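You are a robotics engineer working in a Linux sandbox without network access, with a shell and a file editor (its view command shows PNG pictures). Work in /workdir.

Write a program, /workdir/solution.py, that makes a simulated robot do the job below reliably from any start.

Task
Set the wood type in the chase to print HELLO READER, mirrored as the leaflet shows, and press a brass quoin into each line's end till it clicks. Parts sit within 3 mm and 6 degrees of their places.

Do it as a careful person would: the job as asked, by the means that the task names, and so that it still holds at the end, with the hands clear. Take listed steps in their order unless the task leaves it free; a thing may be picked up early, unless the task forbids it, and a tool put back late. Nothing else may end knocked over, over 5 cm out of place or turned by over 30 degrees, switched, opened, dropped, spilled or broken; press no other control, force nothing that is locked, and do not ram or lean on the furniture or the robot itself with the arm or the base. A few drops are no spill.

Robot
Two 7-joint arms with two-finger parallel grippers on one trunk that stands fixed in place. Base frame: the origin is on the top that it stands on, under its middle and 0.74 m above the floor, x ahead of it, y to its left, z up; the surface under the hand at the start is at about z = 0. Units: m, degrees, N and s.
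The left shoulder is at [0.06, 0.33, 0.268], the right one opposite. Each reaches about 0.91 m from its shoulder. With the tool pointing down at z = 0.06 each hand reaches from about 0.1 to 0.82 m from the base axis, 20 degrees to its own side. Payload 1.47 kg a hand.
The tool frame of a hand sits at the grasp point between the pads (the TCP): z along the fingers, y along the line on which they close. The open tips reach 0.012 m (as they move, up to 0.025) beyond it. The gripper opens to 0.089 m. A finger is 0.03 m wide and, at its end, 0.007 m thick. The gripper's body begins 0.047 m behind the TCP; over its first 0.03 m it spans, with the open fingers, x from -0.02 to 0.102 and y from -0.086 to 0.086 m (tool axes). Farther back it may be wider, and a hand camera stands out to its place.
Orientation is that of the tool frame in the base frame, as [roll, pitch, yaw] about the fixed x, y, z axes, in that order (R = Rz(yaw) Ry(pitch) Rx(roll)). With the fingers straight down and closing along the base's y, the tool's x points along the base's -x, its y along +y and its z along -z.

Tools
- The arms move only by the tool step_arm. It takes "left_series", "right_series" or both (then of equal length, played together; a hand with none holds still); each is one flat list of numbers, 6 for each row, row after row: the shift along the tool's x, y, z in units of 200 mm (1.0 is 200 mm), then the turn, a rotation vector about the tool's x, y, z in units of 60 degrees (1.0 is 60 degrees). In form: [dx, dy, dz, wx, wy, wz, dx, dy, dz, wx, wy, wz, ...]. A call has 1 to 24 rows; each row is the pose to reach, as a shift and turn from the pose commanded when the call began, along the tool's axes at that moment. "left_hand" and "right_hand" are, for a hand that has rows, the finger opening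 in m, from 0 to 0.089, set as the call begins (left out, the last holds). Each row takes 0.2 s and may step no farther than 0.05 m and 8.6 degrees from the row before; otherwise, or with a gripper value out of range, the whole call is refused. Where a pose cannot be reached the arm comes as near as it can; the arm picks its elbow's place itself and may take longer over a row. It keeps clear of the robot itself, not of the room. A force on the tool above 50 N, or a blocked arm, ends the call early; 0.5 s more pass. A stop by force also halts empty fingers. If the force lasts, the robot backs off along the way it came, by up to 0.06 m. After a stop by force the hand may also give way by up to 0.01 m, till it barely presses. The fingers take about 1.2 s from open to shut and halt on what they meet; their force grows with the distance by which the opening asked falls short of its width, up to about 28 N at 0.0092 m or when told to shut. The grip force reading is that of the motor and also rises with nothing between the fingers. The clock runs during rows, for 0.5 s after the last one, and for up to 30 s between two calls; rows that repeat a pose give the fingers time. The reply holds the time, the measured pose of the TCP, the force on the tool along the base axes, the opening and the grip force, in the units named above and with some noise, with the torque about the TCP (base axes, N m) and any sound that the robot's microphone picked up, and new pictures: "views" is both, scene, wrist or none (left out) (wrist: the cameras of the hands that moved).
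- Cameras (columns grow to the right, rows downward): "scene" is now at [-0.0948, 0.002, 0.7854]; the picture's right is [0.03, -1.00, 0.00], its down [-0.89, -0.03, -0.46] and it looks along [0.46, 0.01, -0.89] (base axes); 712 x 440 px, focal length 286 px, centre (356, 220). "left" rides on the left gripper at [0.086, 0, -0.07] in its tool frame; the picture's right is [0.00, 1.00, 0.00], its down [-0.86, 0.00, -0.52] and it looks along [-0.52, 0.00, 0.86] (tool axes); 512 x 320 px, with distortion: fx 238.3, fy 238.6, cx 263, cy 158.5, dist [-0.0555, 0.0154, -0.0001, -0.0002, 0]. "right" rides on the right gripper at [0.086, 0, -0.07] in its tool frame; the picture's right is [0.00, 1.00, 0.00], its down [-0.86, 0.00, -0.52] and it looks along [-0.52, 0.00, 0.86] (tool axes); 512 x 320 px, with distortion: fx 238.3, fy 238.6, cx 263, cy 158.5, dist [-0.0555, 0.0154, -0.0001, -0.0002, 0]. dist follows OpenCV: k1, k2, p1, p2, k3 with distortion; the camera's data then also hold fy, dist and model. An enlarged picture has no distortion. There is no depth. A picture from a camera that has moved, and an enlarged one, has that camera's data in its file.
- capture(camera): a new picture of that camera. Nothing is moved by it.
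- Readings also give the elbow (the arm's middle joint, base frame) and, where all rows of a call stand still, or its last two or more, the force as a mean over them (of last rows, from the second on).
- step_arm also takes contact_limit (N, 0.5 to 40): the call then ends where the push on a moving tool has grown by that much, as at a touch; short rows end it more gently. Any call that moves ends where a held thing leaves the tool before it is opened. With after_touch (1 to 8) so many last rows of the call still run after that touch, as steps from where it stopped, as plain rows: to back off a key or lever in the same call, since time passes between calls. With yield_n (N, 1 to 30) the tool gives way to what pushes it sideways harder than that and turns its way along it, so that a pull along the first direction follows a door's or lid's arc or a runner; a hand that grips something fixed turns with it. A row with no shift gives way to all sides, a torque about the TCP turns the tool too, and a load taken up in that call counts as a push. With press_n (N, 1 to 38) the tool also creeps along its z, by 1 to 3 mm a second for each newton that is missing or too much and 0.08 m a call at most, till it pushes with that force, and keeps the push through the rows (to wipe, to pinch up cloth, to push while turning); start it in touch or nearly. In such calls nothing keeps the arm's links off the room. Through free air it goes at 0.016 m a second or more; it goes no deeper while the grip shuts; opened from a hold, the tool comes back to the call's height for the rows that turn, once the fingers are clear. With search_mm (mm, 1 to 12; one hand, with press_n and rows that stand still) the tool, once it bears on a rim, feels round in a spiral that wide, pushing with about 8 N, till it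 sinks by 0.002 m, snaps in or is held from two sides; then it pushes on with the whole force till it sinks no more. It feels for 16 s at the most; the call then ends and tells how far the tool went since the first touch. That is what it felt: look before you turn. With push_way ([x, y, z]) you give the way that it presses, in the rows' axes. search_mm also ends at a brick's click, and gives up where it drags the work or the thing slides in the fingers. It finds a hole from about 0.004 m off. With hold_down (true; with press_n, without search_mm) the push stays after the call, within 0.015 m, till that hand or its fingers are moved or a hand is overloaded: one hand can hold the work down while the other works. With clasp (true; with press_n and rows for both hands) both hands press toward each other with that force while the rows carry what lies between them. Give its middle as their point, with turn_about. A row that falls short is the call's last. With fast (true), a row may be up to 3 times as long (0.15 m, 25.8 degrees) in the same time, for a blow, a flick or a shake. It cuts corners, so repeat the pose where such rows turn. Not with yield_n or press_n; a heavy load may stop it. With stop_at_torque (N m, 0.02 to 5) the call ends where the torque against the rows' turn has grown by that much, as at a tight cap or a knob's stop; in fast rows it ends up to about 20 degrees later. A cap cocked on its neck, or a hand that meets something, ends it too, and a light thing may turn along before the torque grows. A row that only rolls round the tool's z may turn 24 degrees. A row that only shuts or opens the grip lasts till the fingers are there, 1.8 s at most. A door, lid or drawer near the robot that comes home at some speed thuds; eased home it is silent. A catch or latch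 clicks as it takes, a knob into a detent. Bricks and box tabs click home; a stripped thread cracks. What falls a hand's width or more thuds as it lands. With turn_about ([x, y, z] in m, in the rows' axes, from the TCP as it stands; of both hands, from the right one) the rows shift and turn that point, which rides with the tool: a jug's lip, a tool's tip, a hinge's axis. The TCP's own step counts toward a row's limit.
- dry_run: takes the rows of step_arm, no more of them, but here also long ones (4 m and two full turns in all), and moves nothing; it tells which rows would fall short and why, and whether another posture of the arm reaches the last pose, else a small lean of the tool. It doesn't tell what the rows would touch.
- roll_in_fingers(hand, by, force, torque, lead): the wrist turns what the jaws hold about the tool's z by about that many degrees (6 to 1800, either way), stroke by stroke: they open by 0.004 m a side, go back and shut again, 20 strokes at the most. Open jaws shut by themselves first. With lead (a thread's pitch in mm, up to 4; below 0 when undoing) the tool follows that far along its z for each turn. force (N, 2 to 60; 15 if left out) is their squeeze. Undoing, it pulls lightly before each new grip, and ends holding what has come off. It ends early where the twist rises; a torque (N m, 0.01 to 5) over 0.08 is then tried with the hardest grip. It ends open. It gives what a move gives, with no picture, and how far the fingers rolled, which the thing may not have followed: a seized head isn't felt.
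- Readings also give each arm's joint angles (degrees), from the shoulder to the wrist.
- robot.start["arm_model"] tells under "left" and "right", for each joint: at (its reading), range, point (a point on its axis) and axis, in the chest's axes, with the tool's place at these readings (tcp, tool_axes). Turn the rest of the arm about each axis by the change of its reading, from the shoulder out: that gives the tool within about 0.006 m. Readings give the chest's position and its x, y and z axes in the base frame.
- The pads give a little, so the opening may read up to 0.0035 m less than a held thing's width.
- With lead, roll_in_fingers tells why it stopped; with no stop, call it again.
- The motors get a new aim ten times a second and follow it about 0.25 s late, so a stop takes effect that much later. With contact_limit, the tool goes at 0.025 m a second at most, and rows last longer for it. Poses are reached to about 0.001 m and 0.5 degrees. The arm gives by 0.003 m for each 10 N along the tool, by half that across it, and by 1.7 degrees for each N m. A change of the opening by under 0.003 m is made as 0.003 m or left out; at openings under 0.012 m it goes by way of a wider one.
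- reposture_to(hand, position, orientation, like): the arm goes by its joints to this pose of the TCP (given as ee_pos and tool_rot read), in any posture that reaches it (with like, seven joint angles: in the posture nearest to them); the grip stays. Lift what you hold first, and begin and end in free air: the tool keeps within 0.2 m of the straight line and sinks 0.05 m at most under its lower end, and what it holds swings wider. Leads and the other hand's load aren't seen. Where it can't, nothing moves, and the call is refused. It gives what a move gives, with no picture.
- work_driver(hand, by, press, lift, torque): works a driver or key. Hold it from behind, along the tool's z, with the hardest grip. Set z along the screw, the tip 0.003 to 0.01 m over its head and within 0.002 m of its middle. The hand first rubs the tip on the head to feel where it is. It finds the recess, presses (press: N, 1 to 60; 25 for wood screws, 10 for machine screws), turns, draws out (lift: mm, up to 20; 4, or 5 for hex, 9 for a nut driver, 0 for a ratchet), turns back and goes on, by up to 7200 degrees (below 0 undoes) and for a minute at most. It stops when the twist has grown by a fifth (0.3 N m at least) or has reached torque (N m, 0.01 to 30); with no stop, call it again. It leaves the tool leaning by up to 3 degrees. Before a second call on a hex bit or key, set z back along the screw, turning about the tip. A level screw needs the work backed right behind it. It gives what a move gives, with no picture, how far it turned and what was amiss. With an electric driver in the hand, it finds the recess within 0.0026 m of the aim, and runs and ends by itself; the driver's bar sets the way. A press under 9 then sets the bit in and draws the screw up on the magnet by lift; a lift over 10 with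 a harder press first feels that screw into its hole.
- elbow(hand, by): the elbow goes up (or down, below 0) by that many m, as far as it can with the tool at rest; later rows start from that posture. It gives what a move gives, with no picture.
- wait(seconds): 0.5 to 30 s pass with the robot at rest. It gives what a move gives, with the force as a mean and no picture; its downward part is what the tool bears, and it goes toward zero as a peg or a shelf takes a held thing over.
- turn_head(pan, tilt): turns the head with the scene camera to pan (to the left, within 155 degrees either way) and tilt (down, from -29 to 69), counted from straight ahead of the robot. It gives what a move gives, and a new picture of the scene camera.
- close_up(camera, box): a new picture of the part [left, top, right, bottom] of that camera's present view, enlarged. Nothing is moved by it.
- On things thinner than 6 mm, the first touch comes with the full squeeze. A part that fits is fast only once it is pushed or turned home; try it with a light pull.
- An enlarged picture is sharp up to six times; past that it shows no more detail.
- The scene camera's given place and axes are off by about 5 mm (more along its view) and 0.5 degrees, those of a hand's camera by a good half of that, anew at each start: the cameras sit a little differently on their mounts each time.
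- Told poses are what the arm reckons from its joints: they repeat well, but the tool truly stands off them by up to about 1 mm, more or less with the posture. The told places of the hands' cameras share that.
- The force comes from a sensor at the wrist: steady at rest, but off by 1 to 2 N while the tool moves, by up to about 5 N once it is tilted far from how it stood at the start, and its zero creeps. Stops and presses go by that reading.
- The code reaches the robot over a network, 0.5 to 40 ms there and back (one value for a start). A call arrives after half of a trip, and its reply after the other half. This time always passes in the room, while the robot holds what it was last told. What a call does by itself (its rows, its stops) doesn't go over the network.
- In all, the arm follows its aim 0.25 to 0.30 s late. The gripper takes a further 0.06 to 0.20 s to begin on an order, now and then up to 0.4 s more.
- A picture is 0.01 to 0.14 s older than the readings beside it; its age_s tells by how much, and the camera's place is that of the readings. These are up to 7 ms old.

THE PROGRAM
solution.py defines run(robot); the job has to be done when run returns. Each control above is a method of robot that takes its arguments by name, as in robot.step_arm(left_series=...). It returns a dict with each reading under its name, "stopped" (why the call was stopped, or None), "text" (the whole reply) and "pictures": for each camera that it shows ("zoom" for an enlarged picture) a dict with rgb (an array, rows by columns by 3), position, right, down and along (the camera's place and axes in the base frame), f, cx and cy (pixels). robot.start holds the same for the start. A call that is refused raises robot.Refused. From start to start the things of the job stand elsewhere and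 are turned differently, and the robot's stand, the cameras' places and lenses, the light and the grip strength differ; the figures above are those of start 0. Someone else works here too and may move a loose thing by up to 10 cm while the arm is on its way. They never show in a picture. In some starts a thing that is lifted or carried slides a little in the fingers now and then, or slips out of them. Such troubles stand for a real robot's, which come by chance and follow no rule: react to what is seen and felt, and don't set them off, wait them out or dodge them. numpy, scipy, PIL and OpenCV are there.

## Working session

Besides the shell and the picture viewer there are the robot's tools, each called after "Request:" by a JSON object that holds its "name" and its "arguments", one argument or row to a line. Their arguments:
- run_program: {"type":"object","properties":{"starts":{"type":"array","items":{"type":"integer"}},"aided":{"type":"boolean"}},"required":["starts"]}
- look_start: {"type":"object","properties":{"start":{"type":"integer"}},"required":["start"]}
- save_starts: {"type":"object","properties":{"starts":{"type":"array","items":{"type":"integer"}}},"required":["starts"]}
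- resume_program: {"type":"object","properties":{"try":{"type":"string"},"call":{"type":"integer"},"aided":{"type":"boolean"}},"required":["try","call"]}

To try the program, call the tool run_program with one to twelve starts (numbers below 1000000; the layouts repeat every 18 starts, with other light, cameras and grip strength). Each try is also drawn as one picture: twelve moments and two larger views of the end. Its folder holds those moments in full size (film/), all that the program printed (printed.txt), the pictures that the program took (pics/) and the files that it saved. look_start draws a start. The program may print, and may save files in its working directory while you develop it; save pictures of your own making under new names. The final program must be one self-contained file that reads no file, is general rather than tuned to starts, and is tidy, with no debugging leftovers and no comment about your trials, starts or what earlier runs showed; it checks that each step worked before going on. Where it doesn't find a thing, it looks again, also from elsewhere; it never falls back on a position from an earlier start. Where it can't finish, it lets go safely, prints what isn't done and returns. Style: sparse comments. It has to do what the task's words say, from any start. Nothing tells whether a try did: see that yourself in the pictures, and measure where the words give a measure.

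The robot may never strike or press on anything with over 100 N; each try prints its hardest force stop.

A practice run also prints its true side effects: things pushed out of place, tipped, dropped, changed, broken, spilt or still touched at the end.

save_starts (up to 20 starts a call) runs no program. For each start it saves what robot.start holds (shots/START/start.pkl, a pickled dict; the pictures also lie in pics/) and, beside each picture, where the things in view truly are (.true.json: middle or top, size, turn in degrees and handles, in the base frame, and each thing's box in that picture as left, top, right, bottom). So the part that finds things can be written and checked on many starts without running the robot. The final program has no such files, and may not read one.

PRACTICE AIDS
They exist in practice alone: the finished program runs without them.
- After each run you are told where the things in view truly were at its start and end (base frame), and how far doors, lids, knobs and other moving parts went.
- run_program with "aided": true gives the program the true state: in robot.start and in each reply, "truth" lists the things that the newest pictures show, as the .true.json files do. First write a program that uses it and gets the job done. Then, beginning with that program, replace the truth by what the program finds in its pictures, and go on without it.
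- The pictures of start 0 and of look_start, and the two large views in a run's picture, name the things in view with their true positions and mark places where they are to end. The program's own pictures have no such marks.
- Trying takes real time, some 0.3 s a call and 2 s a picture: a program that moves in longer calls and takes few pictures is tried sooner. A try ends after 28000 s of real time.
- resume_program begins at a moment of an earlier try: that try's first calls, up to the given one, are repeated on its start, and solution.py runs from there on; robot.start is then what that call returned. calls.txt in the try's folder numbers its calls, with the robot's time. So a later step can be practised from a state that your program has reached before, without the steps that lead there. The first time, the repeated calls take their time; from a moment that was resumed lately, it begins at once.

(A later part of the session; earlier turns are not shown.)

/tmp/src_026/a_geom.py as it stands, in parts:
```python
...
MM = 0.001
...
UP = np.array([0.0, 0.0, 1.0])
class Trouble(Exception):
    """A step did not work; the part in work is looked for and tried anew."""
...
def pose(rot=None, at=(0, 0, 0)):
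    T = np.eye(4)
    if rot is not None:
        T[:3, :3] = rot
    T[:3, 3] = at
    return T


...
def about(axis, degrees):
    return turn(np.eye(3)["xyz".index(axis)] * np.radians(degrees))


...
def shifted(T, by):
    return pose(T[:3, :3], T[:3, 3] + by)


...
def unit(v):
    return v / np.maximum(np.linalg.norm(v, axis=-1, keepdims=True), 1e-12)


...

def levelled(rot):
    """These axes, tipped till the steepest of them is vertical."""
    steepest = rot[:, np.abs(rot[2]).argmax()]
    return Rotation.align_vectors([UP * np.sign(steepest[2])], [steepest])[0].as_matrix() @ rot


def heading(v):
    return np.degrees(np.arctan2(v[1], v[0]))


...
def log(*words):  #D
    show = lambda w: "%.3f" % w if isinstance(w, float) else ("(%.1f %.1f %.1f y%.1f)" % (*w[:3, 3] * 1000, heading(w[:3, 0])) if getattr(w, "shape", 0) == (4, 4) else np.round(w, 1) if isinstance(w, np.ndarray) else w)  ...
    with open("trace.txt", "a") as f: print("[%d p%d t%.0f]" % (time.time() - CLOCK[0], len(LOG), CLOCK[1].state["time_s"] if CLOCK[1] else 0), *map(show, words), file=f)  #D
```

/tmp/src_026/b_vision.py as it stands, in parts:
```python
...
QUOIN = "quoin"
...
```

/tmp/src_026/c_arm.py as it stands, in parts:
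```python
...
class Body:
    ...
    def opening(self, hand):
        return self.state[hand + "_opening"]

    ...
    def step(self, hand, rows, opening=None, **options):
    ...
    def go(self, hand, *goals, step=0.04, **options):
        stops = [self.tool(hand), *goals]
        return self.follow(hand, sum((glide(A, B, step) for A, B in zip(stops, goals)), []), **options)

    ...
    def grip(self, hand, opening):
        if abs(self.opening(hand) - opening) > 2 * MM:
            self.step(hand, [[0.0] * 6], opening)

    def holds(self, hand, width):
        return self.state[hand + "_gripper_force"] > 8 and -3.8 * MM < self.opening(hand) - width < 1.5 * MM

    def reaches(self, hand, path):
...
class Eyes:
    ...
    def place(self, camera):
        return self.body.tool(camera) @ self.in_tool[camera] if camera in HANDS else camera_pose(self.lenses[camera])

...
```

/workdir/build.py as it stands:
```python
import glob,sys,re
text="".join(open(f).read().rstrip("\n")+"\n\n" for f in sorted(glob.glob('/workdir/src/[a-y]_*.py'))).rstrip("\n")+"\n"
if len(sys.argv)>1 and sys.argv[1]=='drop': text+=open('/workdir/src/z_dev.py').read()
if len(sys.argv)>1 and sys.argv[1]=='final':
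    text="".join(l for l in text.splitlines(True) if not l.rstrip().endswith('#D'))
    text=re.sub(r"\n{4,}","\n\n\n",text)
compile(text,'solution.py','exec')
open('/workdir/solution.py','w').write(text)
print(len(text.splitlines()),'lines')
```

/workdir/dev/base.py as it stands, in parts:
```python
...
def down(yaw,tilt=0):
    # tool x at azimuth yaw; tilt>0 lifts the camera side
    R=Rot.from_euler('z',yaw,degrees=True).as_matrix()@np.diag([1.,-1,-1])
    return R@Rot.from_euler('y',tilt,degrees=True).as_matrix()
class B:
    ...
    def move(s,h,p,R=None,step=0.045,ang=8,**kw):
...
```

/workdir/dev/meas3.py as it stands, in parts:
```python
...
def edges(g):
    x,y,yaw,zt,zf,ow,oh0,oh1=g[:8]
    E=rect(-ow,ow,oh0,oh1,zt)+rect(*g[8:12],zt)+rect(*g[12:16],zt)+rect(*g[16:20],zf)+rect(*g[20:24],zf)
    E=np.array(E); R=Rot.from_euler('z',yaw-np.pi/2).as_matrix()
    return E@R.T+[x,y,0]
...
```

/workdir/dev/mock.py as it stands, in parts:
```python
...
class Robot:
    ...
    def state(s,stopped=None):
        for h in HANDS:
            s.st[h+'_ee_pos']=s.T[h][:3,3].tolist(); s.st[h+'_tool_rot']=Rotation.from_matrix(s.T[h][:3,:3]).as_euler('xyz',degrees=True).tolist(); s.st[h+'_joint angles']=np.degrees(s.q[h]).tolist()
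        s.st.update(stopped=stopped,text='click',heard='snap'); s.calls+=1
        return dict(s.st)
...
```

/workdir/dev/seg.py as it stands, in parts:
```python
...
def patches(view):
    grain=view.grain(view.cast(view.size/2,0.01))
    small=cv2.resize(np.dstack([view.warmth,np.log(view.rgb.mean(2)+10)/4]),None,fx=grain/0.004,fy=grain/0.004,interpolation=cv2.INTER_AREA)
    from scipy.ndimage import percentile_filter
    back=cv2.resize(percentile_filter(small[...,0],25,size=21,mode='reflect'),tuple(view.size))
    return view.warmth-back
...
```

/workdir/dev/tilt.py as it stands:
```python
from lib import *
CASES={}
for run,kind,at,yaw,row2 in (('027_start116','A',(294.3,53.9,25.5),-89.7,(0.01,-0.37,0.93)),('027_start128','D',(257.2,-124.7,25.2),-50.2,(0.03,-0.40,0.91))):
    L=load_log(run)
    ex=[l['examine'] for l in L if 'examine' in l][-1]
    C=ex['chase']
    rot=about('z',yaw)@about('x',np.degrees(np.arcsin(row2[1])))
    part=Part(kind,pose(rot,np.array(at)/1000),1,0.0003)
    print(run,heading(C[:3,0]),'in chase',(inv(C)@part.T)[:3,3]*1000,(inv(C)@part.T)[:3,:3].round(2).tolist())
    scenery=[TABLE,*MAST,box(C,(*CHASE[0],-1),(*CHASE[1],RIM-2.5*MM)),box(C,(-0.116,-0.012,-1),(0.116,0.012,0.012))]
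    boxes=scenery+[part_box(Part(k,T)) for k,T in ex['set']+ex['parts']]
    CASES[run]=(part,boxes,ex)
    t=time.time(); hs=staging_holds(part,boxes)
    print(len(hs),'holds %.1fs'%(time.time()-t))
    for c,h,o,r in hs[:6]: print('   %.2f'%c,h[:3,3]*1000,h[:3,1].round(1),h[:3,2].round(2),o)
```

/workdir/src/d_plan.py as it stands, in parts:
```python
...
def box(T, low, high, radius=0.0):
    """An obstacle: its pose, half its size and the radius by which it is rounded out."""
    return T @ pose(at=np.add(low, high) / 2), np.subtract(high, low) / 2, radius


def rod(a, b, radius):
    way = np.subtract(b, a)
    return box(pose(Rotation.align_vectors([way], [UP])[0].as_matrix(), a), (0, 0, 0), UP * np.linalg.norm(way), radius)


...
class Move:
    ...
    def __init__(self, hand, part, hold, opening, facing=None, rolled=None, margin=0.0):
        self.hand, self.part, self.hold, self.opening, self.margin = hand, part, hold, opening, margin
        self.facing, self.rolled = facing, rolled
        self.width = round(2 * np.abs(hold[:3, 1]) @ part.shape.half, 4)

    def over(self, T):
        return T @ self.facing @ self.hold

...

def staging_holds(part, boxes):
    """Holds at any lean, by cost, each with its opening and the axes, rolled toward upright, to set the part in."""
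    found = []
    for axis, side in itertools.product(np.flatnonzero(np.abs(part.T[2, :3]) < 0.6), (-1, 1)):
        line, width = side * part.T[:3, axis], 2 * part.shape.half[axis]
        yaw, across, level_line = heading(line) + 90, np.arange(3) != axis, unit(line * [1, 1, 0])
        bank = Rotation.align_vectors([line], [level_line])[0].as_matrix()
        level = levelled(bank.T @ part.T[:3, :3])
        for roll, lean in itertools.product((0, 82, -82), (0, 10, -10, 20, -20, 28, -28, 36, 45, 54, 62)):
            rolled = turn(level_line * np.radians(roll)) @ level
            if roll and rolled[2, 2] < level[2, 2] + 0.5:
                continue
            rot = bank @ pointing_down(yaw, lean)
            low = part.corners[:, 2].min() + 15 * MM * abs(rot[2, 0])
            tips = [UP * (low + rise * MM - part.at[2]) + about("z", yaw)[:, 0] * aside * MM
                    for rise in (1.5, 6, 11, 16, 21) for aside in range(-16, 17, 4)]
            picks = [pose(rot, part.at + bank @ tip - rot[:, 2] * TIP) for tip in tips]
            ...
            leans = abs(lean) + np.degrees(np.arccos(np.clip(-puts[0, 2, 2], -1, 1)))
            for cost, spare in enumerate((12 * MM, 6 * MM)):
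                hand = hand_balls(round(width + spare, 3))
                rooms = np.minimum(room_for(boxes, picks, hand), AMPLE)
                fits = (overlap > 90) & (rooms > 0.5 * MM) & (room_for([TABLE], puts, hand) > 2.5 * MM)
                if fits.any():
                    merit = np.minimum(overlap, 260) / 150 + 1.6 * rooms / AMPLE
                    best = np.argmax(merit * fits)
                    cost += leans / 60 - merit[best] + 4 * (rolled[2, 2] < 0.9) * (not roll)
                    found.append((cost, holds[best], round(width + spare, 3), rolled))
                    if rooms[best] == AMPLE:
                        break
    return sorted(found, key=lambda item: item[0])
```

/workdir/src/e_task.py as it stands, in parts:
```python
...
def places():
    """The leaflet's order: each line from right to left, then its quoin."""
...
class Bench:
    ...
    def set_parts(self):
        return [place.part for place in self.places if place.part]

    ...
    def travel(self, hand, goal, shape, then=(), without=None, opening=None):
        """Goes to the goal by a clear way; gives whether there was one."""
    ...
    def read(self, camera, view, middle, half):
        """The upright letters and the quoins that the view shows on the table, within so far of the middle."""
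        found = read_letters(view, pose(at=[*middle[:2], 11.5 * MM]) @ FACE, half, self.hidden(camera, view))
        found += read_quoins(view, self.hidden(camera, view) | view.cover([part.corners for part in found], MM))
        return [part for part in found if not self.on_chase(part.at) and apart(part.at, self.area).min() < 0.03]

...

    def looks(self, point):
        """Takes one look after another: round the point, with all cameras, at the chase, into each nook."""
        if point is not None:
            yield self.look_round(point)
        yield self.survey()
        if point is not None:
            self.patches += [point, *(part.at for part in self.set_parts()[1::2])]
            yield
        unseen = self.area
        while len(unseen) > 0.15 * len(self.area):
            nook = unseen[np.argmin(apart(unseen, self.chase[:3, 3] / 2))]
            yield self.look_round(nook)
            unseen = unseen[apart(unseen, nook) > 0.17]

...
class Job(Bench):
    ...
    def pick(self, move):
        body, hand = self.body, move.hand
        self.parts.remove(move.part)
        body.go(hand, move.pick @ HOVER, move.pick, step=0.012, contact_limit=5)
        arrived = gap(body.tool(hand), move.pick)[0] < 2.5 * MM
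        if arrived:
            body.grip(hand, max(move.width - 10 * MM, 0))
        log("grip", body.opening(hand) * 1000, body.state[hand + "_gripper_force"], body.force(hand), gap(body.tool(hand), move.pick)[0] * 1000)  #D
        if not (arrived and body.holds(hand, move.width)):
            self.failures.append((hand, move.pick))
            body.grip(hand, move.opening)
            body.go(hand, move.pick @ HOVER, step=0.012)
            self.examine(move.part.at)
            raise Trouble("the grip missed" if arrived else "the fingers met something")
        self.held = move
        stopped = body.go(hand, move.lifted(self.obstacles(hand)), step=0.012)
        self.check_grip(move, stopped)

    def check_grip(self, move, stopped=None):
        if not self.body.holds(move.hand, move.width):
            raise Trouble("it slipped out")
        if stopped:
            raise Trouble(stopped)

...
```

```bash
cd /workdir && python - <<'EOF'
import re
p='src/d_plan.py'; s=open(p).read()
old=s[s.index('def staging_holds'):s.index('        for roll, lean in itertools.product((0, 82, -82)')]
new='''def closing_lines(part):
    """Ways for the jaws to close: a cost, the line, the level line under it and the part's axes when it is set down.

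    Where a tilted part leaves no room to bank the hand with it, level jaws take it by its edges.
    """
    for axis, side in itertools.product(np.flatnonzero(np.abs(part.T[2, :3]) < 0.6), (-1, 1)):
        line = side * part.T[:3, axis]
        level_line = unit(line * [1, 1, 0])
        bank = swung(level_line, line)
        level = levelled(bank.T @ part.T[:3, :3])
        yield 0, line, level_line, level
        if abs(line[2]) > 0.1:
            yield 3, level_line, level_line, bank @ level


def staging_holds(part, boxes):
    """Holds at any lean, by cost, each with its opening and the axes, rolled toward upright, to set the part in."""
    found = []
    for base, line, level_line, level in closing_lines(part):
        shares, yaw, bank = np.abs(line @ part.T[:3, :3]), heading(line) + 90, swung(level_line, line)
        width, across = 2 * shares @ part.shape.half, shares < shares.max()
'''
s=s.replace(old,new)
s=s.replace("cost += leans / 60 - merit[best] + 4 * (rolled[2, 2] < 0.9) * (not roll)","cost += base + leans / 60 - merit[best] + 4 * (rolled[2, 2] < 0.8) * (not roll)")
s=s.replace('''        self.width = round(2 * np.abs(hold[:3, 1]) @ part.shape.half, 4)
''','''        self.width = round(2 * np.abs(hold[:3, 1]) @ part.shape.half, 4)
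        self.thickness = 2 * part.shape.half[np.abs(hold[:3, 1]).argmax()]
''')
s=s.replace('''    return box(pose(Rotation.align_vectors([way], [UP])[0].as_matrix(), a), (0, 0, 0), UP * np.linalg.norm(way), radius)''',
'''    return box(pose(swung(UP, way), a), (0, 0, 0), UP * np.linalg.norm(way), radius)''')
open(p,'w').write(s)

p='src/a_geom.py'; s=open(p).read()
s=s.replace('''def levelled(rot):''','''def swung(a, b):
    """The shortest turn that takes direction a to b."""
    return Rotation.align_vectors([b], [a])[0].as_matrix()


def levelled(rot):''')
s=s.replace("return Rotation.align_vectors([UP * np.sign(steepest[2])], [steepest])[0].as_matrix() @ rot","return swung(steepest, UP * np.sign(steepest[2])) @ rot")
open(p,'w').write(s)

p='src/c_arm.py'; s=open(p).read()
s=s.replace('''    def holds(self, hand, width):
        return self.state[hand + "_gripper_force"] > 8 and -3.8 * MM < self.opening(hand) - width < 1.5 * MM
''','''    def holds(self, hand, least, most):
        return self.state[hand + "_gripper_force"] > 8 and least - 3.8 * MM < self.opening(hand) < most + 1.5 * MM
''')
open(p,'w').write(s)

p='src/e_task.py'; s=open(p).read()
s=s.replace("body.grip(hand, max(move.width - 10 * MM, 0))","body.grip(hand, move.thickness - 10 * MM)")
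s=s.replace("body.holds(hand, move.width)","body.holds(hand, move.thickness, move.width)")
s=s.replace("self.body.holds(move.hand, move.width)","self.body.holds(move.hand, move.thickness, move.width)")
s=s.replace('''    def looks(self, point):''','''    def doubt_quoins(self):
        """A block on its end can pass for a quoin: where too many are known, they count as unknown patches."""
        quoins = [part for part in self.parts if part.kind == QUOIN]
        if len(quoins) > sum(place.kind == QUOIN and not place.part for place in self.places):
            self.parts = [part for part in self.parts if part not in quoins]
            self.patches += [part.at for part in quoins]

    def looks(self, point):''')
s=s.replace('''        if point is not None:
            self.patches += [point, *(part.at for part in self.set_parts()[1::2])]
''','''        if point is not None:
            yield self.doubt_quoins()
            self.patches += [point, *(part.at for part in self.set_parts()[1::2])]
''')
open(p,'w').write(s)
EOF
grep -n "holds(\|align_vectors" src/*.py | cut -c1-160; cd dev; python tilt.py; sed -n 739,775p ../runs/027_start123/trace.txt | cut -c1-220
```

```text
src/a_geom.py:81:    return Rotation.align_vectors([b], [a])[0].as_matrix()
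src/c_arm.py:164:    def holds(self, hand, least, most):
src/d_plan.py:200:def setting_holds(part):
src/d_plan.py:224:def staging_holds(part, boxes):
src/e_task.py:396:                                                               setting_holds(part), (12, 6)):
src/e_task.py:417:            for _, hold, opening, rolled in staging_holds(part, boxes)[:30]:
src/e_task.py:441:        onward = next(setting_holds(after))[1] if after.upright else staging_holds(after, [TABLE])[0][1]
src/e_task.py:526:        if not (arrived and body.holds(hand, move.thickness, move.width)):
src/e_task.py:537:        if not self.body.holds(move.hand, move.thickness, move.width):
src/e_task.py:703:        if move and self.body.holds(hand, move.thickness, move.width):
027_start116 -89.92161007743945 in chase [ 15.47 -24.35  25.5 ] [[1.0, -0.0, -0.0], [0.0, 0.93, 0.37], [0.0, -0.37, 0.93]]
26 holds 0.8s
   0.01 [  0.   -10.83  27.19] [-0.  -0.9 -0.4] [ 0.    0.37 -0.93] 0.048
   0.01 [  0.   -10.83  27.19] [0.  0.9 0.4] [ 0.    0.37 -0.93] 0.048
   0.47 [-4.25 -9.8  24.62] [-0.  -0.9 -0.4] [ 0.17  0.36 -0.91] 0.048
   0.47 [-4.25 -9.8  24.62] [0.  0.9 0.4] [ 0.17  0.36 -0.91] 0.048
   0.47 [ 0.25 -9.8  24.62] [-0.  -0.9 -0.4] [-0.17  0.36 -0.91] 0.048
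   0.47 [ 0.25 -9.8  24.62] [0.  0.9 0.4] [-0.17  0.36 -0.91] 0.048
027_start128 -45.426507855463825 in chase [ -8.69 -25.44  25.2 ] [[1.0, 0.08, 0.03], [-0.08, 0.91, 0.4], [0.0, -0.4, 0.92]]
26 holds 0.8s
   0.01 [  0.   -11.58  26.54] [-0.  -0.9 -0.4] [ 0.    0.4  -0.92] 0.049
   0.01 [  0.   -11.58  26.54] [-0.   0.9  0.4] [ 0.    0.4  -0.92] 0.049
   0.55 [  4.38 -11.05  25.31] [-0.  -0.9 -0.4] [-0.34  0.38 -0.86] 0.049
   0.55 [ -4.38 -11.05  25.31] [-0.  -0.9 -0.4] [ 0.34  0.38 -0.86] 0.049
   0.55 [  4.38 -11.05  25.31] [-0.   0.9  0.4] [-0.34  0.38 -0.86] 0.049
   0.55 [ -4.38 -11.05  25.31] [-0.   0.9  0.4] [ 0.34  0.38 -0.86] 0.049
[1244 p307 t1412] TUMBLED D (410.2 -81.7 13.4 y123.7) [-10.   -0.    0.2] 0.963
[1249 p307 t1420]   travel r 14 [-30. -37.  19.  80.  17. 123.  -3.] [-4. -1.  1. -0.  2.  1. -2.] 
[1251 p308 t1421] scan scene  patches 
[1252 p309 t1421] scan scene P0.98(243,22) R0.96(256,-40) patches 
[1253 p310 t1421] scan scene  patches 
[1254 p311 t1421] scan scene F0.97(509,-429) q0.77(518,-330) patches (652,-493)
[1255 p312 t1421] scan scene B0.96(192,-115) patches 
[1256 p313 t1421] scan scene  patches 
[1257 p314 t1421] scan left  patches 
[1257 p315 t1421] scan left P0.98(245,20) R0.95(258,-42) patches 
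[1258 p316 t1421] scan left  patches 
[1258 p317 t1421] scan left  patches 
[1259 p318 t1421] scan left R0.97(258,-42) B0.97(193,-117) patches 
[1260 p319 t1421] scan left  patches 
[1260 p320 t1421] scan right  patches 
[1261 p321 t1421] scan right R0.97(255,-41) P0.99(242,21) patches 
[1261 p322 t1421] scan right  patches 
[1262 p323 t1421] scan right  patches 
[1262 p324 t1421] scan right B0.96(190,-116) R0.97(255,-41) patches 
[1263 p325 t1421] scan right  patches 
[1264 p326 t1421] scan right F0.98(510,-433) patches 
[1264 p327 t1421] scan right  patches 
[1266 p327 t1430]   travel r 13 [ 31.   3.  -6. 128.   7.  63.  21.] [ 2. -0. -2.  0.  0. -0. -0.] 
[1267 p328 t1430] examine right 0.021 [ 353.1 -138.7] None
[1269 p329 t1433]   travel r 13 [ 39.  -2.   6. 134. -12.  59. -37.] [ 1.  0. -1. -0. -0.  0. -0.] 
[1270 p330 t1433] examine right 90.021 [ 353.1 -138.7] None
[1270 p331 t1434]   travel r 1 [ 38.  -3.   4. 135. -13.  58. -40.] [ 0.  0.  0. -0. -0. -0.  0.] 
[1271 p332 t1434] examine right 89.900 [ 363.1 -156.9] None
[1273 p333 t1438]   travel r 13 [  50.  -34.  -12.  167.  -27.   38. -121.] [-2.  0.  3.  0.  2. -1. -1.] 
[1273 p334 t1438] examine right 179.900 [ 363.1 -156.9] None
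[1274 p335 t1439]   travel r 2 [  54.  -34.   -7.  166.  -24.   40. -115.] [-0. -0.  0.  0. -0. -0.  0.] 
[1275 p336 t1439] examine right 180.248 [ 332.6 -126.6] None
[1280 p337 t1448]   travel r 39 [ 14. -27.   8. 161.  26.  44.  93.] [-0. -0.  0.  0.  0. -0. -0.] 
[1281 p338 t1448] examine right 270.248 [ 332.6 -126.6] None
[1282 p339 t1450]   travel r 3 [  7. -17.   1. 152.  22.  45.  83.] [ 0. -0. -0.  0. -0.  0.  0.] 
[1283 p340 t1450] examine right -89.848 [ 391.4 -185. ] None
[1285 p341 t1454]   travel r 13 [ 15.   6.   4. 124.   5.  64.  16.] [ 1.  0. -1.  0. -0. -0. -0.] 
```

```bash
cd /workdir/dev && (OYAW=42 timeout 500 python plan_test.py 0 3 7 > /tmp/m1.txt 2>&1 & OYAW=42 timeout 500 python plan_test.py 11 12 14 > /tmp/m2.txt 2>&1 & wait); cat /tmp/m1.txt /tmp/m2.txt | cut -c1-260
cd /workdir && cat > src/z_tilt.py <<'EOF'


class Job(Job):
    """Practice only: lets each part fall once, with one end on the rim of its slot."""
    dropped = set()

    def insert(self, move, place):
        if place in self.dropped:
            return super().insert(move, place)
        self.dropped.add(place)
        index = self.places.index(place)
        rng = np.random.default_rng([index, int(self.body.robot.start["pictures"]["scene"]["rgb"].sum()) % 10000])
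        hand = move.hand
        offset = np.array([-rng.uniform(0, 5) * (place.kind != QUOIN), rng.choice([-1, 1]) * rng.uniform(2, 7), 0]) * MM
        goal = shifted(move.over(self.chase @ shifted(place.entry, offset) @ pose(about("z", rng.uniform(-4, 4)))), UP * 0.03)
        if self.travel(hand, goal, move.load):
            self.body.go(hand, shifted(goal, UP * -rng.uniform(0.005, 0.016)), step=0.005, contact_limit=3)
            log("SABOTAGE", str(place), offset * 1000)
            self.body.grip(hand, 0.04)
            self.body.step(hand, [[0.0] * 6] * 3)
            raise Trouble("let fall")
        return super().insert(move, place)
EOF
python - <<'EOF'
s=open('/workdir/build.py').read()
if 'tilt' not in s:
    s=s.replace("if len(sys.argv)>1 and sys.argv[1]=='final':","if len(sys.argv)>1 and sys.argv[1]=='tilt': text+=open('/workdir/src/z_tilt.py').read()\nif len(sys.argv)>1 and sys.argv[1]=='final':")
    open('/workdir/build.py','w').write(s)
EOF
python build.py tilt
```

```text
0 l[90, 0, -90] r[-90, 0, 90] Hl El Ll Ll Or*-10 Or qr*0 qr*-20 ^13 qr Rr Er Ar Dr Er Rr*0 Rr ql*-20 (10s) ql | 28s calls 204 sim 418
3 l[135, 45, -45] r[-45, 45, 135] Hl El ^13 Ll Lr Ol*0 (6s) Ol qr*-20 qr Rr Er Al Dl Eln Rl qr*-20 qr | 27s calls 189 sim 383
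   mock: unreachable ['advance', 'set_down', 'go', 'follow', 'step'] 6 7 [  38.   18.  -13.  153.   74.   68. -171.] [0.2  0.07 0.02]
7 l[90, 0, 270] r[270, 0, 90] Hr Er Lr Lr Or qr*-10 (7s) qr*0 ql*-20 ^13 (6s) ql Rl El Al Dl El Rr*-20 Rr qr*-20 ^13 (8s) qr | 39s calls 199 sim 368
   leap right [ 0.08 -0.12  0.15] [ 85. -54.  -0. 171.  -0.  62. 120.]
   leap right [-0.11 -0.16  0.15] [135. -44.  -0. 167.  -0.  57. 120.]
   leap right [-0.16 -0.02  0.15] [158.   4.  -6. 137. -52.  73. 141.]
   leap right [-0.11 -0.16  0.16] [135. -45.  -0. 166.  -0.  60. 120.]
   leap right [ 0.08 -0.12  0.16] [ 85. -55.  -0. 170.  -0.  65. 120.]
   leap right [ 0.33 -0.2   0.16] [ 25. -29.  -0. 156.  -0.  53. 120.]
11 l[135, 45, -45] r[-45, 135, 215] Hr Er Lr Lr Or*54 ^13 ^14 (12s) Ol ql*-20 (5s) ql Rl ^13 El Al Dl El Rr qr*-20 qr | 34s calls 197 sim 405
12 l[89, -1, 269] r[269, 89, 169] Hl NOWAY Er Lr Lr Or*-10 Or ql*-20n ql Rl*0 Rl Er Al Dl Er Rr*0 Rr qr*0 (5s) qr*-20 qr | 27s calls 222 sim 452
   mock: unreachable ['advance', 'set_down', 'go', 'follow', 'step'] 6 7 [  30.   18.   -9.  152.   69.   68. -170.] [ 0.21 -0.08  0.02]
   mock: unreachable ['set_down', 'set_down', 'go', 'follow', 'step'] 6 7 [ 11.  27.  54. 156. -95.  83. 170.] [ 0.33 -0.15  0.02]
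14 l[90, 0, 270] r[270, 0, 90] Hr Er Lr Lr Or ql*-20 ^13 ql Rl El Al Dl Er Rr qr*-20 ^13 (13s) qr | 28s calls 176 sim 349
2059 lines
```

Request:
{"name": "run_program", "arguments": {
  "starts": [116,128,133]
}}

```text
start 116: the program ran to its end; ended at 1795 s after 1143 calls; force stops 1, the hardest at 50 N; side effects: none; picture: runs/028_start116/film.png
truly, at the start (base frame, m): letter h block middle [0.384, 0.253, 0.012], turned -94.0 degrees; letter e block middle [0.318, 0.224, 0.012], turned 162.0 degrees; letter l block middle [0.219, 0.105, 0.012], turned 152.0 degrees; letter l block middle [0.328, -0.202, 0.012], turned 101.0 degrees; letter o block middle [0.188, 0.048, 0.012], turned -150.0 degrees; letter r block middle [0.125, 0.046, 0.012], turned 22.0 degrees; letter e block middle [0.093, 0.226, 0.012], turned -55.0 degrees; letter a block middle [0.432, -0.039, 0.012], turned -106.0 degrees; letter d block middle [0.454, 0.031, 0.012], turned -126.0 degrees; letter e block middle [0.455, -0.263, 0.012], turned -177.0 degrees; letter r block middle [0.16, 0.133, 0.012], turned 115.0 degrees; brass quoin middle [0.211, -0.112, 0.008], turned -19.0 degrees; brass quoin middle [0.298, -0.122, 0.008], turned -44.0 degrees; letter p block middle [0.387, 0.295, 0.012], turned -89.0 degrees; teal pen blank middle [0.407, -0.37, 0.087], turned -90.0 degrees; pen end knob middle [0.307, -0.311, 0.016], turned -90.0 degrees
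truly, at the end (base frame, m): letter h block middle [0.344, 0.02, 0.02], turned -90.0 degrees; letter e block middle [0.344, 0.043, 0.02], turned -90.0 degrees; letter l block middle [0.344, 0.083, 0.02], turned -90.0 degrees; letter l block middle [0.344, 0.064, 0.02], turned -90.0 degrees; letter o block middle [0.344, 0.105, 0.02], turned 90.0 degrees; letter r block middle [0.292, 0.121, 0.02], turned -90.0 degrees; letter e block middle [0.292, 0.099, 0.02], turned -90.0 degrees; letter a block middle [0.292, 0.049, 0.02], turned -90.0 degrees; letter d block middle [0.292, 0.076, 0.02], turned -90.0 degrees; letter e block middle [0.292, 0.025, 0.02], turned -90.0 degrees; letter r block middle [0.292, 0.003, 0.02], turned -90.0 degrees; brass quoin middle [0.344, 0.127, 0.018], turned 90.0 degrees; brass quoin middle [0.292, 0.142, 0.018], turned 90.0 degrees
the H of HELLO: let fall
the E of HELLO: let fall
the L of HELLO: let fall
the L of HELLO: let fall
the O of HELLO: let fall
the quoin of HELLO: let fall
the R of READER: let fall
the E of READER: let fall
the A of READER: let fall
the A of READER: the grip missed
the A of READER: the grip missed
the A of READER: the grip missed
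the A of READER: the grip missed
the D of READER: let fall
the D of READER: the grip missed
the D of READER: the grip missed
the D of READER: the grip missed
the D of READER: the grip missed
the E of READER: let fall
the E of READER: the grip missed
the E of READER: the grip missed
the E of READER: the grip missed
the E of READER: the grip missed
the R of READER: let fall
the quoin of READER: let fall
Both lines are set and locked.

start 128: the program ran to its end; ended at 1556 s after 1055 calls; force stops 0; side effects: none; picture: runs/028_start128/film.png
truly, at the start (base frame, m): letter h block middle [0.135, -0.208, 0.012], turned -54.0 degrees; letter e block middle [0.372, -0.072, 0.012], turned 10.0 degrees; letter l block middle [0.409, -0.031, 0.012], turned -44.0 degrees; letter l block middle [0.309, -0.373, 0.012], turned 179.0 degrees; letter o block middle [0.186, 0.002, 0.012], turned 122.0 degrees; letter r block middle [0.449, -0.108, 0.012], turned 171.0 degrees; letter e block middle [0.065, 0.134, 0.012], turned -154.0 degrees; letter a block middle [0.331, -0.456, 0.012], turned 26.0 degrees; letter d block middle [0.241, 0.089, 0.012], turned 41.0 degrees; letter e block middle [0.39, -0.287, 0.012], turned 171.0 degrees; letter r block middle [0.21, -0.231, 0.012], turned -10.0 degrees; brass quoin middle [0.358, 0.007, 0.008], turned 69.0 degrees; brass quoin middle [0.221, -0.334, 0.008], turned 144.0 degrees; type leaflet middle [0.519, 0.047, 0.133], turned -45.0 degrees; blue ball bead middle [0.509, -0.426, 0.016], turned -45.0 degrees; letter f block middle [0.437, -0.362, 0.012], turned -50.0 degrees
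truly, at the end (base frame, m): letter h block middle [0.335, -0.132, 0.02], turned -45.0 degrees; letter e block middle [0.242, -0.113, 0.02], turned -44.0 degrees; letter l block middle [0.29, -0.087, 0.02], turned -45.0 degrees; letter l block middle [0.304, -0.101, 0.02], turned -45.0 degrees; letter o block middle [0.275, -0.071, 0.02], turned 135.0 degrees; letter r block middle [0.31, -0.181, 0.02], turned -45.0 degrees; letter e block middle [0.294, -0.165, 0.02], turned -45.0 degrees; letter a block middle [0.277, -0.148, 0.02], turned -45.0 degrees; letter d block middle [0.259, -0.129, 0.02], turned -45.0 degrees; letter e block middle [0.319, -0.115, 0.02], turned -45.0 degrees; letter r block middle [0.353, -0.028, 0.012], turned -73.0 degrees; brass quoin middle [0.212, -0.082, 0.018], turned -45.0 degrees; brass quoin middle [0.26, -0.056, 0.018], turned 135.0 degrees
the H of HELLO: let fall
the E of HELLO: let fall
the L of HELLO: let fall
the L of HELLO: let fall
the L of HELLO: no room to set it down
the O of HELLO: stopped on the way: stopped in row 23 (left hand): the held thing left the tool; the commanded pose is now the measured one
the quoin of HELLO: let fall
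the R of READER: let fall
the E of READER: let fall
the E of READER: the grip missed
the E of READER: the grip missed
the E of READER: the grip missed
the E of READER: the grip missed
the A of READER: let fall
the D of READER: stopped on the way: stopped in row 6 (left hand): the held thing left the tool; the commanded pose is now the measured one
the E of READER: let fall
the R of READER: let fall
the R of READER: the grip missed
the quoin of READER: let fall
the quoin of READER: it does not go in
the quoin of READER: it does not go in
the quoin of READER: it slipped out
Not done: the R of READER

start 133: the program ran to its end; ended at 1160 s after 831 calls; force stops 0; side effects: none; picture: runs/028_start133/film.png
truly, at the start (base frame, m): letter h block middle [0.422, 0.142, 0.012], turned -28.0 degrees; letter e block middle [0.352, -0.172, 0.012], turned -7.0 degrees; letter l block middle [0.177, 0.073, 0.012], turned -92.0 degrees; letter l block middle [0.486, -0.197, 0.012], turned -102.0 degrees; letter o block middle [0.325, 0.171, 0.012], turned 9.0 degrees; letter r block middle [0.4, -0.079, 0.012], turned -139.0 degrees; letter e block middle [0.336, 0.262, 0.012], turned -144.0 degrees; letter a block middle [0.42, 0.045, 0.012], turned -140.0 degrees; letter d block middle [0.316, 0.359, 0.012], turned -65.0 degrees; letter e block middle [0.397, -0.245, 0.012], turned 59.0 degrees; letter r block middle [0.152, 0.331, 0.012], turned 84.0 degrees; brass quoin middle [0.102, -0.051, 0.008], turned 52.0 degrees; brass quoin middle [0.546, -0.218, 0.008], turned 145.0 degrees; type leaflet middle [0.571, 0.11, 0.133], turned -88.0 degrees; letter p block middle [0.387, 0.245, 0.012], turned -89.0 degrees; letter b block middle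 [0.253, 0.185, 0.012], turned -90.0 degrees
truly, at the end (base frame, m): letter h block middle [0.344, -0.03, 0.02], turned -90.0 degrees; letter e block middle [0.352, -0.172, 0.012], turned -7.0 degrees; letter l block middle [0.344, 0.013, 0.02], turned -90.0 degrees; letter l block middle [0.344, 0.033, 0.02], turned -90.0 degrees; letter o block middle [0.374, 0.088, 0.03], turned -8.0 degrees; letter r block middle [0.4, -0.079, 0.012], turned -139.0 degrees; letter e block middle [0.336, 0.262, 0.012], turned -144.0 degrees; letter a block middle [0.42, 0.045, 0.012], turned -140.0 degrees; letter d block middle [0.316, 0.359, 0.012], turned -65.0 degrees; letter e block middle [0.344, -0.007, 0.02], turned -90.0 degrees; letter r block middle [0.152, 0.331, 0.012], turned 84.0 degrees; brass quoin middle [0.338, 0.069, 0.022], turned -179.0 degrees; brass quoin middle [0.346, 0.171, 0.01], turned -67.0 degrees
the H of HELLO: let fall
the E of HELLO: let fall
the L of HELLO: let fall
the L of HELLO: let fall
the O of HELLO: let fall
the quoin of HELLO: stopped on the way: stopped in row 3 (right hand): the held thing left the tool; the commanded pose is now the measured one
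the quoin of HELLO: it has not clicked
the quoin of HELLO: stopped on the way: stopped in row 15 (left hand): the held thing left the tool; the commanded pose is now the measured one
the quoin of HELLO: the fingers met something
the quoin of HELLO: the fingers met something
the quoin of HELLO: the fingers met something
the quoin of HELLO: it does not go in
the quoin of HELLO: it does not go in
the quoin of HELLO: it slipped out
the quoin of HELLO: it does not go in
the quoin of HELLO: it does not go in
the quoin of HELLO: it does not go in
the quoin of HELLO: it does not go in
the quoin of HELLO: it does not go in
the quoin of HELLO: it does not go in
the quoin of HELLO: it does not go in
Stopped: the quoin of HELLO could not be set
Not done: the quoin of HELLO, the R of READER, the E of READER, the A of READER, the D of READER, the E of READER, the R of READER, the quoin of READER
```

```bash
cd /workdir; grep -n "TUMBLED\|TROUBLE\|SABOTAGE\|MOVE\|grip \|STOP\|tracked" runs/028_start116/trace.txt | sed -n '/SABOTAGE the A/,/SABOTAGE the D/p' | cut -c1-190; grep -n "STOP" runs/028_start116/trace.txt | cut -c1-250
```

```text
416:[745 p150 t866] SABOTAGE the A of READER [-4.  -2.7  0. ]
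417:[747 p150 t868] TROUBLE let fall
430:[762 p160 t885] TUMBLED A (293.8 53.8 25.2 y-90.7) [ 0.  -3.9  9.2] 1.320
431:[763 p160 t885] MOVE the A of READER right staging (293.8 53.8 54.2 y-90.8) lean 0 0.049 [  0.1 -11.4  26.7]
434:[771 p161 t898] tracked [-0.4  0.1 -0.3] 1.670 0.897
436:[775 p161 t904] grip 19.200 10.400 [-5.7 -2.1  9.4] 5.270
445:[789 p169 t919] TUMBLED A (294.4 56.0 25.4 y-90.4) [ 0.  -3.9  9.2] 1.270
446:[789 p169 t919] TROUBLE the grip missed
447:[790 p169 t919] MOVE the A of READER left staging (294.4 56.0 54.4 y-90.5) lean 0 0.049 [  0.1 -11.3  26.8]
451:[799 p170 t935] tracked [ 0.2 -0.4 -1.2] 1.985 0.900
453:[802 p170 t940] grip 22.800 15.300 [-6.5  2.9 12.2] 3.343
462:[820 p178 t962] TUMBLED A (293.5 54.9 24.3 y-90.4) [-0.  -3.7  9.3] 1.347
463:[820 p178 t962] TROUBLE the grip missed
464:[821 p178 t962] MOVE the A of READER left staging (293.5 54.9 53.4 y89.7) lean 0 0.048 [ -0.1 -10.9  27. ]
467:[828 p179 t975] tracked [ 0.1 -0.1 -0.2] 1.981 0.968
469:[832 p179 t980] grip 21.600 16.100 [-4.8  1.8 11.4] 3.729
478:[853 p187 t1007] TUMBLED A (293.3 54.2 24.5 y-90.3) [ 0.  -3.9  9.2] 1.289
479:[853 p187 t1007] TROUBLE the grip missed
480:[854 p187 t1007] MOVE the A of READER right staging (293.3 54.2 53.5 y89.6) lean 0 0.049 [  0.1 -11.4  26.7]
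486:[864 p189 t1023] tracked [0.5 0.8 0.2] 2.893 0.961
488:[868 p189 t1028]   STOP stopped in row 1 (right hand): the held thing left the tool; the commanded pose is now the measured one [-4.4 -1.9  7.9]
489:[868 p189 t1028] grip 21.200 10.900 [-4.4 -1.9  7.9] 4.377
498:[886 p197 t1051] TUMBLED A (294.0 56.1 25.2 y-89.8) [ 0.1 -3.9  9.2] 1.316
499:[886 p197 t1051] TROUBLE the grip missed
500:[887 p197 t1051] MOVE the A of READER right staging (294.0 60.5 52.8 y90.0) lean -20 0.049 [ -4.1 -10.7  25.5]
503:[891 p198 t1057] tracked [ 0.7  0.2 -0.6] 1.936 0.921
505:[894 p198 t1062] grip 32.800 27.900 [0.4 0.  0.9] 0.830
508:[901 p198 t1070] MOVE the A of READER right direct (200.5 73.5 36.5 y59.8) lean -0 0.042 [-4.4  0.  25. ]
512:[905 p199 t1076] grip 30.000 25.000 [ 0.5 -0.3 -0.3] 0.426
519:[915 p201 t1088] MOVE the D of READER right direct (457.7 34.3 36.5 y54.6) lean 0 0.042 [-5.4  0.  25. ]
523:[920 p202 t1094] grip 30.000 25.300 [ 0.5 -0.8  1.1] 1.197
525:[924 p202 t1098] SABOTAGE the D of READER [-2.6 -2.4  0. ]
488:[868 p189 t1028]   STOP stopped in row 1 (right hand): the held thing left the tool; the commanded pose is now the measured one [-4.4 -1.9  7.9]
595:[1045 p240 t1255]   STOP stopped in row 1 (right hand): the held thing left the tool; the commanded pose is now the measured one [-1.8 -1.8  3.2]
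659:[1142 p265 t1381]   STOP stopped in row 1 (right hand): the force on the tool passed its limit at 50 N (the readings are from after the stop); the commanded pose is now the measured one [-0.3 -0.4  1.9]
710:[1224 p292 t1494]   STOP stopped in row 1 (right hand): the held thing left the tool; the commanded pose is now the measured one [ 0.1 -0.3 -0.9]
```

```bash
cd /workdir && sed -n '/SABOTAGE the O/,$p' runs/028_start133/trace.txt | grep -v "travel\|scan \|examine" | head -120 | cut -c1-190
```

```text
[380 p85 t425] SABOTAGE the O of HELLO [-1.5  6.   0. ]
[381 p85 t427] TROUBLE let fall
[382 p85 t428] missing Counter({'O': 1}) [0.3 0.1 0.1]
[398 p95 t443] TUMBLED O (342.8 57.5 25.3 y89.9) [-0.1 -3.8  9.2] 1.171
[398 p95 t443] MOVE the O of HELLO right staging (331.7 57.5 52.1 y90.1) lean 0 0.042 [-0.3  0.  29. ]
[403 p96 t450] hover 
[403 p96 t450] tracked [ 0.3 -0.2  0.7] 0.376 0.916
[403 p96 t450]   off 0.814 0.376 3.492
[406 p96 t454] grip 30.100 25.300 [1.3 0.1 0.4] 0.733
[412 p96 t460] set down (197.0 19.8 13.5 y90.0) 1.970 [-0.2 -0.2  0.3]
[413 p96 t463] MOVE the O of HELLO right direct (197.0 14.0 36.5 y90.0) lean 0 0.042 [-5.8  0.  25. ]
[414 p97 t464] hover O0.956(195.2,19.3,11.5)
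[414 p97 t464]   off 1.884 0.128 12.000
[417 p97 t468] grip 30.100 25.100 [0.1 0.2 0. ] 1.223
[425 p98 t476] held [ 1.7 -0.5  0. ] 0.000 0.563
[425 p98 t476] slot [-0.9  0.5 -0.4] 0.898 0.967
[427 p98 t478] insert [0. 0. 0.] 1.000 [ 0.  -0.3  0.7] True
[429 p98 t480] slide [-1.9  0.2  3.1] [ 0.3  1.8 -0.3] True
[432 p99 t483] placed the O of HELLO (-0.3 0.1 0.0 y1.8) 0.913
[433 p100 t484] placed the H of HELLO (0.2 -1.4 0.0 y-0.1) 0.948
[433 p100 t484] placed the E of HELLO (0.3 -1.7 0.0 y0.2) 0.938
[433 p100 t484] placed the L of HELLO (0.5 -1.4 0.0 y-0.4) 0.966
[433 p100 t484] placed the L of HELLO (0.5 -1.6 0.0 y-0.7) 0.969
[433 p100 t484] placed the O of HELLO (0.4 -1.5 0.0 y1.3) 0.949
[440 p100 t484] MOVE the quoin of HELLO right staging (103.7 -54.8 28.2 y-38.4) lean -10 0.032 [-20.2   4.3  -0. ]
[446 p101 t494] hover q0.773(99.8,-49.8,8.0)
[446 p101 t494]   off 2.481 0.835 2.537
[448 p101 t498] grip 20.100 24.400 [-0.4  0.9  0.7] 0.347
[455 p101 t504] set down (197.1 -9.9 8.0 y111.5) -0.033 [-0.1 -0.3 -0.3]
[458 p101 t506] MOVE the quoin of HELLO right staging (548.1 -215.4 30.5 y-124.8) lean 0 0.032 [-22.5   4.    0. ]
[461 p102 t510] hover q0.699(546.2,-219.0,8.0)
[461 p102 t510]   off 0.519 0.306 7.000
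[463 p102 t515] grip 20.100 24.600 [-0.1  0.1  0.3] 0.991
[469 p102 t520] set down (408.4 -160.1 8.1 y-35.1) 0.100 [-0.4 -0.2  0.6]
[473 p102 t523] MOVE the quoin of HELLO right staging (182.7 -15.6 30.2 y-158.5) lean -28 0.042 [-22.2   0.   15.5]
[482 p103 t538] hover q0.897(198.9,-12.0,8.0)
[482 p103 t538]   off 2.724 0.458 3.557
[485 p103 t542] grip 30.100 25.100 [ 0.2 -0.3  0. ] 0.336
[496 p103 t552] set down (196.8 -39.7 10.2 y171.5) -0.475 [-0.4  1.7  0.4]
[498 p103 t555] MOVE the quoin of HELLO right direct (206.7 -41.2 37.5 y171.5) lean 0 0.042 [-10.   -0.   27.5]
[500 p104 t557] hover q0.755(197.4,-40.8,10.0)
[500 p104 t557]   off 1.269 0.371 10.994
[503 p104 t562] grip 30.100 24.500 [-0.2  0.  -0.1] 1.293
[511 p104 t569]   STOP stopped in row 3 (right hand): the held thing left the tool; the commanded pose is now the measured one [ 0.1 -0.1 -0.1]
[511 p104 t569] TROUBLE stopped on the way: stopped in row 3 (right hand): the held thing left the tool; the commanded pose is now the measured one
[511 p104 t570] missing Counter({'quoin': 1}) [0.3 0.  0.1]
[530 p114 t592] TUMBLED quoin (295.6 37.4 18.8 y5.0) [-0.1 -0.2 10. ] 0.549
[530 p114 t592] MOVE the quoin of HELLO right direct (285.7 36.6 46.3 y-175.0) lean 0 0.042 [-10.   -0.   27.5]
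[537 p115 t604] hover 
[537 p115 t604] tracked [-0.  -0.1  0. ] 0.311 0.826
[537 p115 t604]   off 0.130 0.311 4.784
[540 p115 t608] grip 30.100 25.600 [-0.3 -0.1  0.3] 0.378
[545 p116 t614] held [ 1.4 -0.8  0. ] 0.000 0.657
[545 p116 t614] slot [ 0.3  0.6 -0.3] 0.736 1.321
[548 p116 t616] insert [0. 0. 0.] 2.700 [-0.1  2.4  0.5] True
[551 p116 t621] touch 1.000 [-0.3 -0.5  1.1] False
[553 p116 t622] press 12 0.800 [-3.3 -4.5 12.7] False
[554 p116 t624] press 20 0.700 [-5.8 -6.4 20.4] False
[556 p116 t626] press 27 0.600 [ -8.  -10.5  27.5] False
[558 p116 t628] press 33 0.600 [ -9.5 -11.5  32.9] False
[560 p116 t629] press 38 0.500 [-10.7 -13.3  37.2] False
[561 p116 t631] press 38 0.500 [-11.4 -14.   39.1] False
[562 p116 t632] TROUBLE it has not clicked
[563 p116 t634] missing Counter({'quoin': 1}) [0.3 0.1 0. ]
[600 p142 t671] TUMBLED quoin (343.1 76.9 19.3 y-89.8) [-0.1 -0.1 10. ] 0.895
[600 p142 t671] MOVE the quoin of HELLO left direct (343.2 66.9 46.8 y-89.8) lean 0 0.042 [10.  -0.  27.5]
[603 p143 t675] hover 
[603 p143 t675] tracked [-0.1  0.3  0. ] 0.006 0.694
[603 p143 t675]   off 0.314 0.006 4.653
[606 p143 t680] grip 30.100 26.700 [2.5 0.6 0.3] 0.535
[611 p143 t684]   STOP stopped in row 15 (left hand): the held thing left the tool; the commanded pose is now the measured one [-0.4  0.1 -0.7]
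[611 p143 t684] TROUBLE stopped on the way: stopped in row 15 (left hand): the held thing left the tool; the commanded pose is now the measured one
[612 p143 t686] missing Counter({'quoin': 1}) [0.3 0.1 0.1]
[629 p152 t706] TUMBLED quoin (358.2 71.5 29.4 y-13.2) [ 0.5 -0.2 10. ] 0.226
[662 p172 t740] TUMBLED quoin (358.1 71.3 29.5 y-13.5) [ 0.5 -0.1 10. ] 0.268
[662 p172 t740] MOVE the quoin of HELLO left staging (360.9 83.0 50.0 y-103.5) lean 0 0.028 [ 0.  12.  20.5]
[665 p173 t744] hover 
[665 p173 t744] tracked [0.  0.7 0. ] 0.149 0.760
[665 p173 t744]   off 0.748 0.149 5.106
[667 p173 t747] grip 27.600 0.300 [-0.2  0.2  0.3] 14.562
[683 p181 t766] TUMBLED quoin (353.4 80.5 29.6 y77.2) [ 0.9  0.1 10. ] 0.220
[683 p181 t766] TROUBLE the fingers met something
[683 p181 t766] missing Counter({'quoin': 1}) [0.4 0.1 0. ]
[699 p191 t784] TUMBLED quoin (331.7 77.1 28.3 y-12.9) [ 0.1 -0.2 10. ] 0.383
[700 p191 t784] MOVE the quoin of HELLO left staging (334.4 88.8 48.8 y-102.9) lean -0 0.028 [ 0.  12.  20.5]
[706 p192 t793] hover 
[706 p192 t793] tracked [0.4 0.5 0. ] 0.374 0.662
[706 p192 t793]   off 0.684 0.374 2.410
[708 p192 t796] grip 27.600 0.200 [-0.6  1.1  1.8] 17.430
[725 p200 t815] TUMBLED quoin (331.6 77.3 28.1 y-13.1) [-0.4 -0.2 10. ] 0.346
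[725 p200 t815] TROUBLE the fingers met something
[726 p200 t815] MOVE the quoin of HELLO right staging (334.3 89.0 48.6 y-103.1) lean -0 0.028 [ 0.  12.  20.5]
[738 p201 t835] hover 
[738 p201 t835] tracked [0.8 0.5 0. ] 0.703 0.842
[738 p201 t835]   off 0.914 0.703 2.796
[740 p201 t837] grip 27.600 0.000 [0.2 0.4 0.4] 17.830
[752 p209 t850] TUMBLED quoin (263.9 48.7 19.5 y-164.6) [ 6.5  4.4 -6.2] -0.075
[752 p209 t850] TROUBLE the fingers met something
[752 p209 t850] missing Counter({'quoin': 1}) [0.3 0.1 0. ]
[771 p219 t874] TUMBLED quoin (295.4 48.1 48.2 y28.5) [-6.8 -4.1 -6.1] -0.254
[788 p231 t880] MOVE the quoin of HELLO right staging (416.9 -167.9 29.7 y-34.2) lean -20 0.042 [-21.7   0.   12.4]
[792 p232 t891] hover q0.903(405.8,-159.3,8.0)
[792 p232 t891]   off 1.922 0.472 3.345
[794 p232 t895] grip 30.100 25.900 [0.2 0.1 0. ] 1.049
[797 p232 t896] DRY right hand would fall short: row 3, 4 (row 3: the arm would meet the other arm; short by 0.02 m and 5.0 degrees; another posture of the arm reaches the last pose)
[797 p232 t896] DRY right hand would fall short: row 4, 5 (row 4: the arm would meet the other arm; short by 0.035 m and 13.0 degrees; another posture of the arm reaches the last pose)
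[798 p232 t896] DRY right hand would fall short: row 4, 5 (row 4: the arm would meet the other arm; short by 0.035 m and 13.0 degrees; another posture of the arm reaches the last pose)
[814 p232 t912] set down (197.4 -9.9 10.3 y115.9) -0.410 [0.3 0.4 0.3]
[816 p232 t915] MOVE the quoin of HELLO right direct (201.8 -18.9 37.5 y115.9) lean -0 0.042 [-10.   -0.   27.5]
[818 p233 t918] hover q0.754(195.8,-11.6,10.0)
[818 p233 t918]   off 2.358 0.593 12.000
[821 p233 t922] grip 30.100 25.100 [ 0.4 -0.4  0.2] 0.903
[831 p234 t931] held [ 0.1 -0.6  0. ] 0.000 0.771
[831 p234 t931] slot [-1.1  0.5 -0.2] 0.852 1.060
[832 p234 t932] insert [0. 0. 0.] 32.200 [ 0.  -0.5  0.2] True
[833 p234 t934] insert [-1.5  0.   0. ] 32.200 [ 0.6 -0.4 -0.1] True
[835 p234 t935] insert [-3.  0.  0.] 32.100 [0.6 0.  0. ] True
[836 p234 t936] insert [-4.5  0.   0. ] 32.100 [ 0.4 -0.2 -0.2] True
[837 p234 t937] insert [-6.  0.  0.] 32.000 [-0.1 -0.6  0.2] True
[837 p234 t937] TROUBLE it does not go in
```

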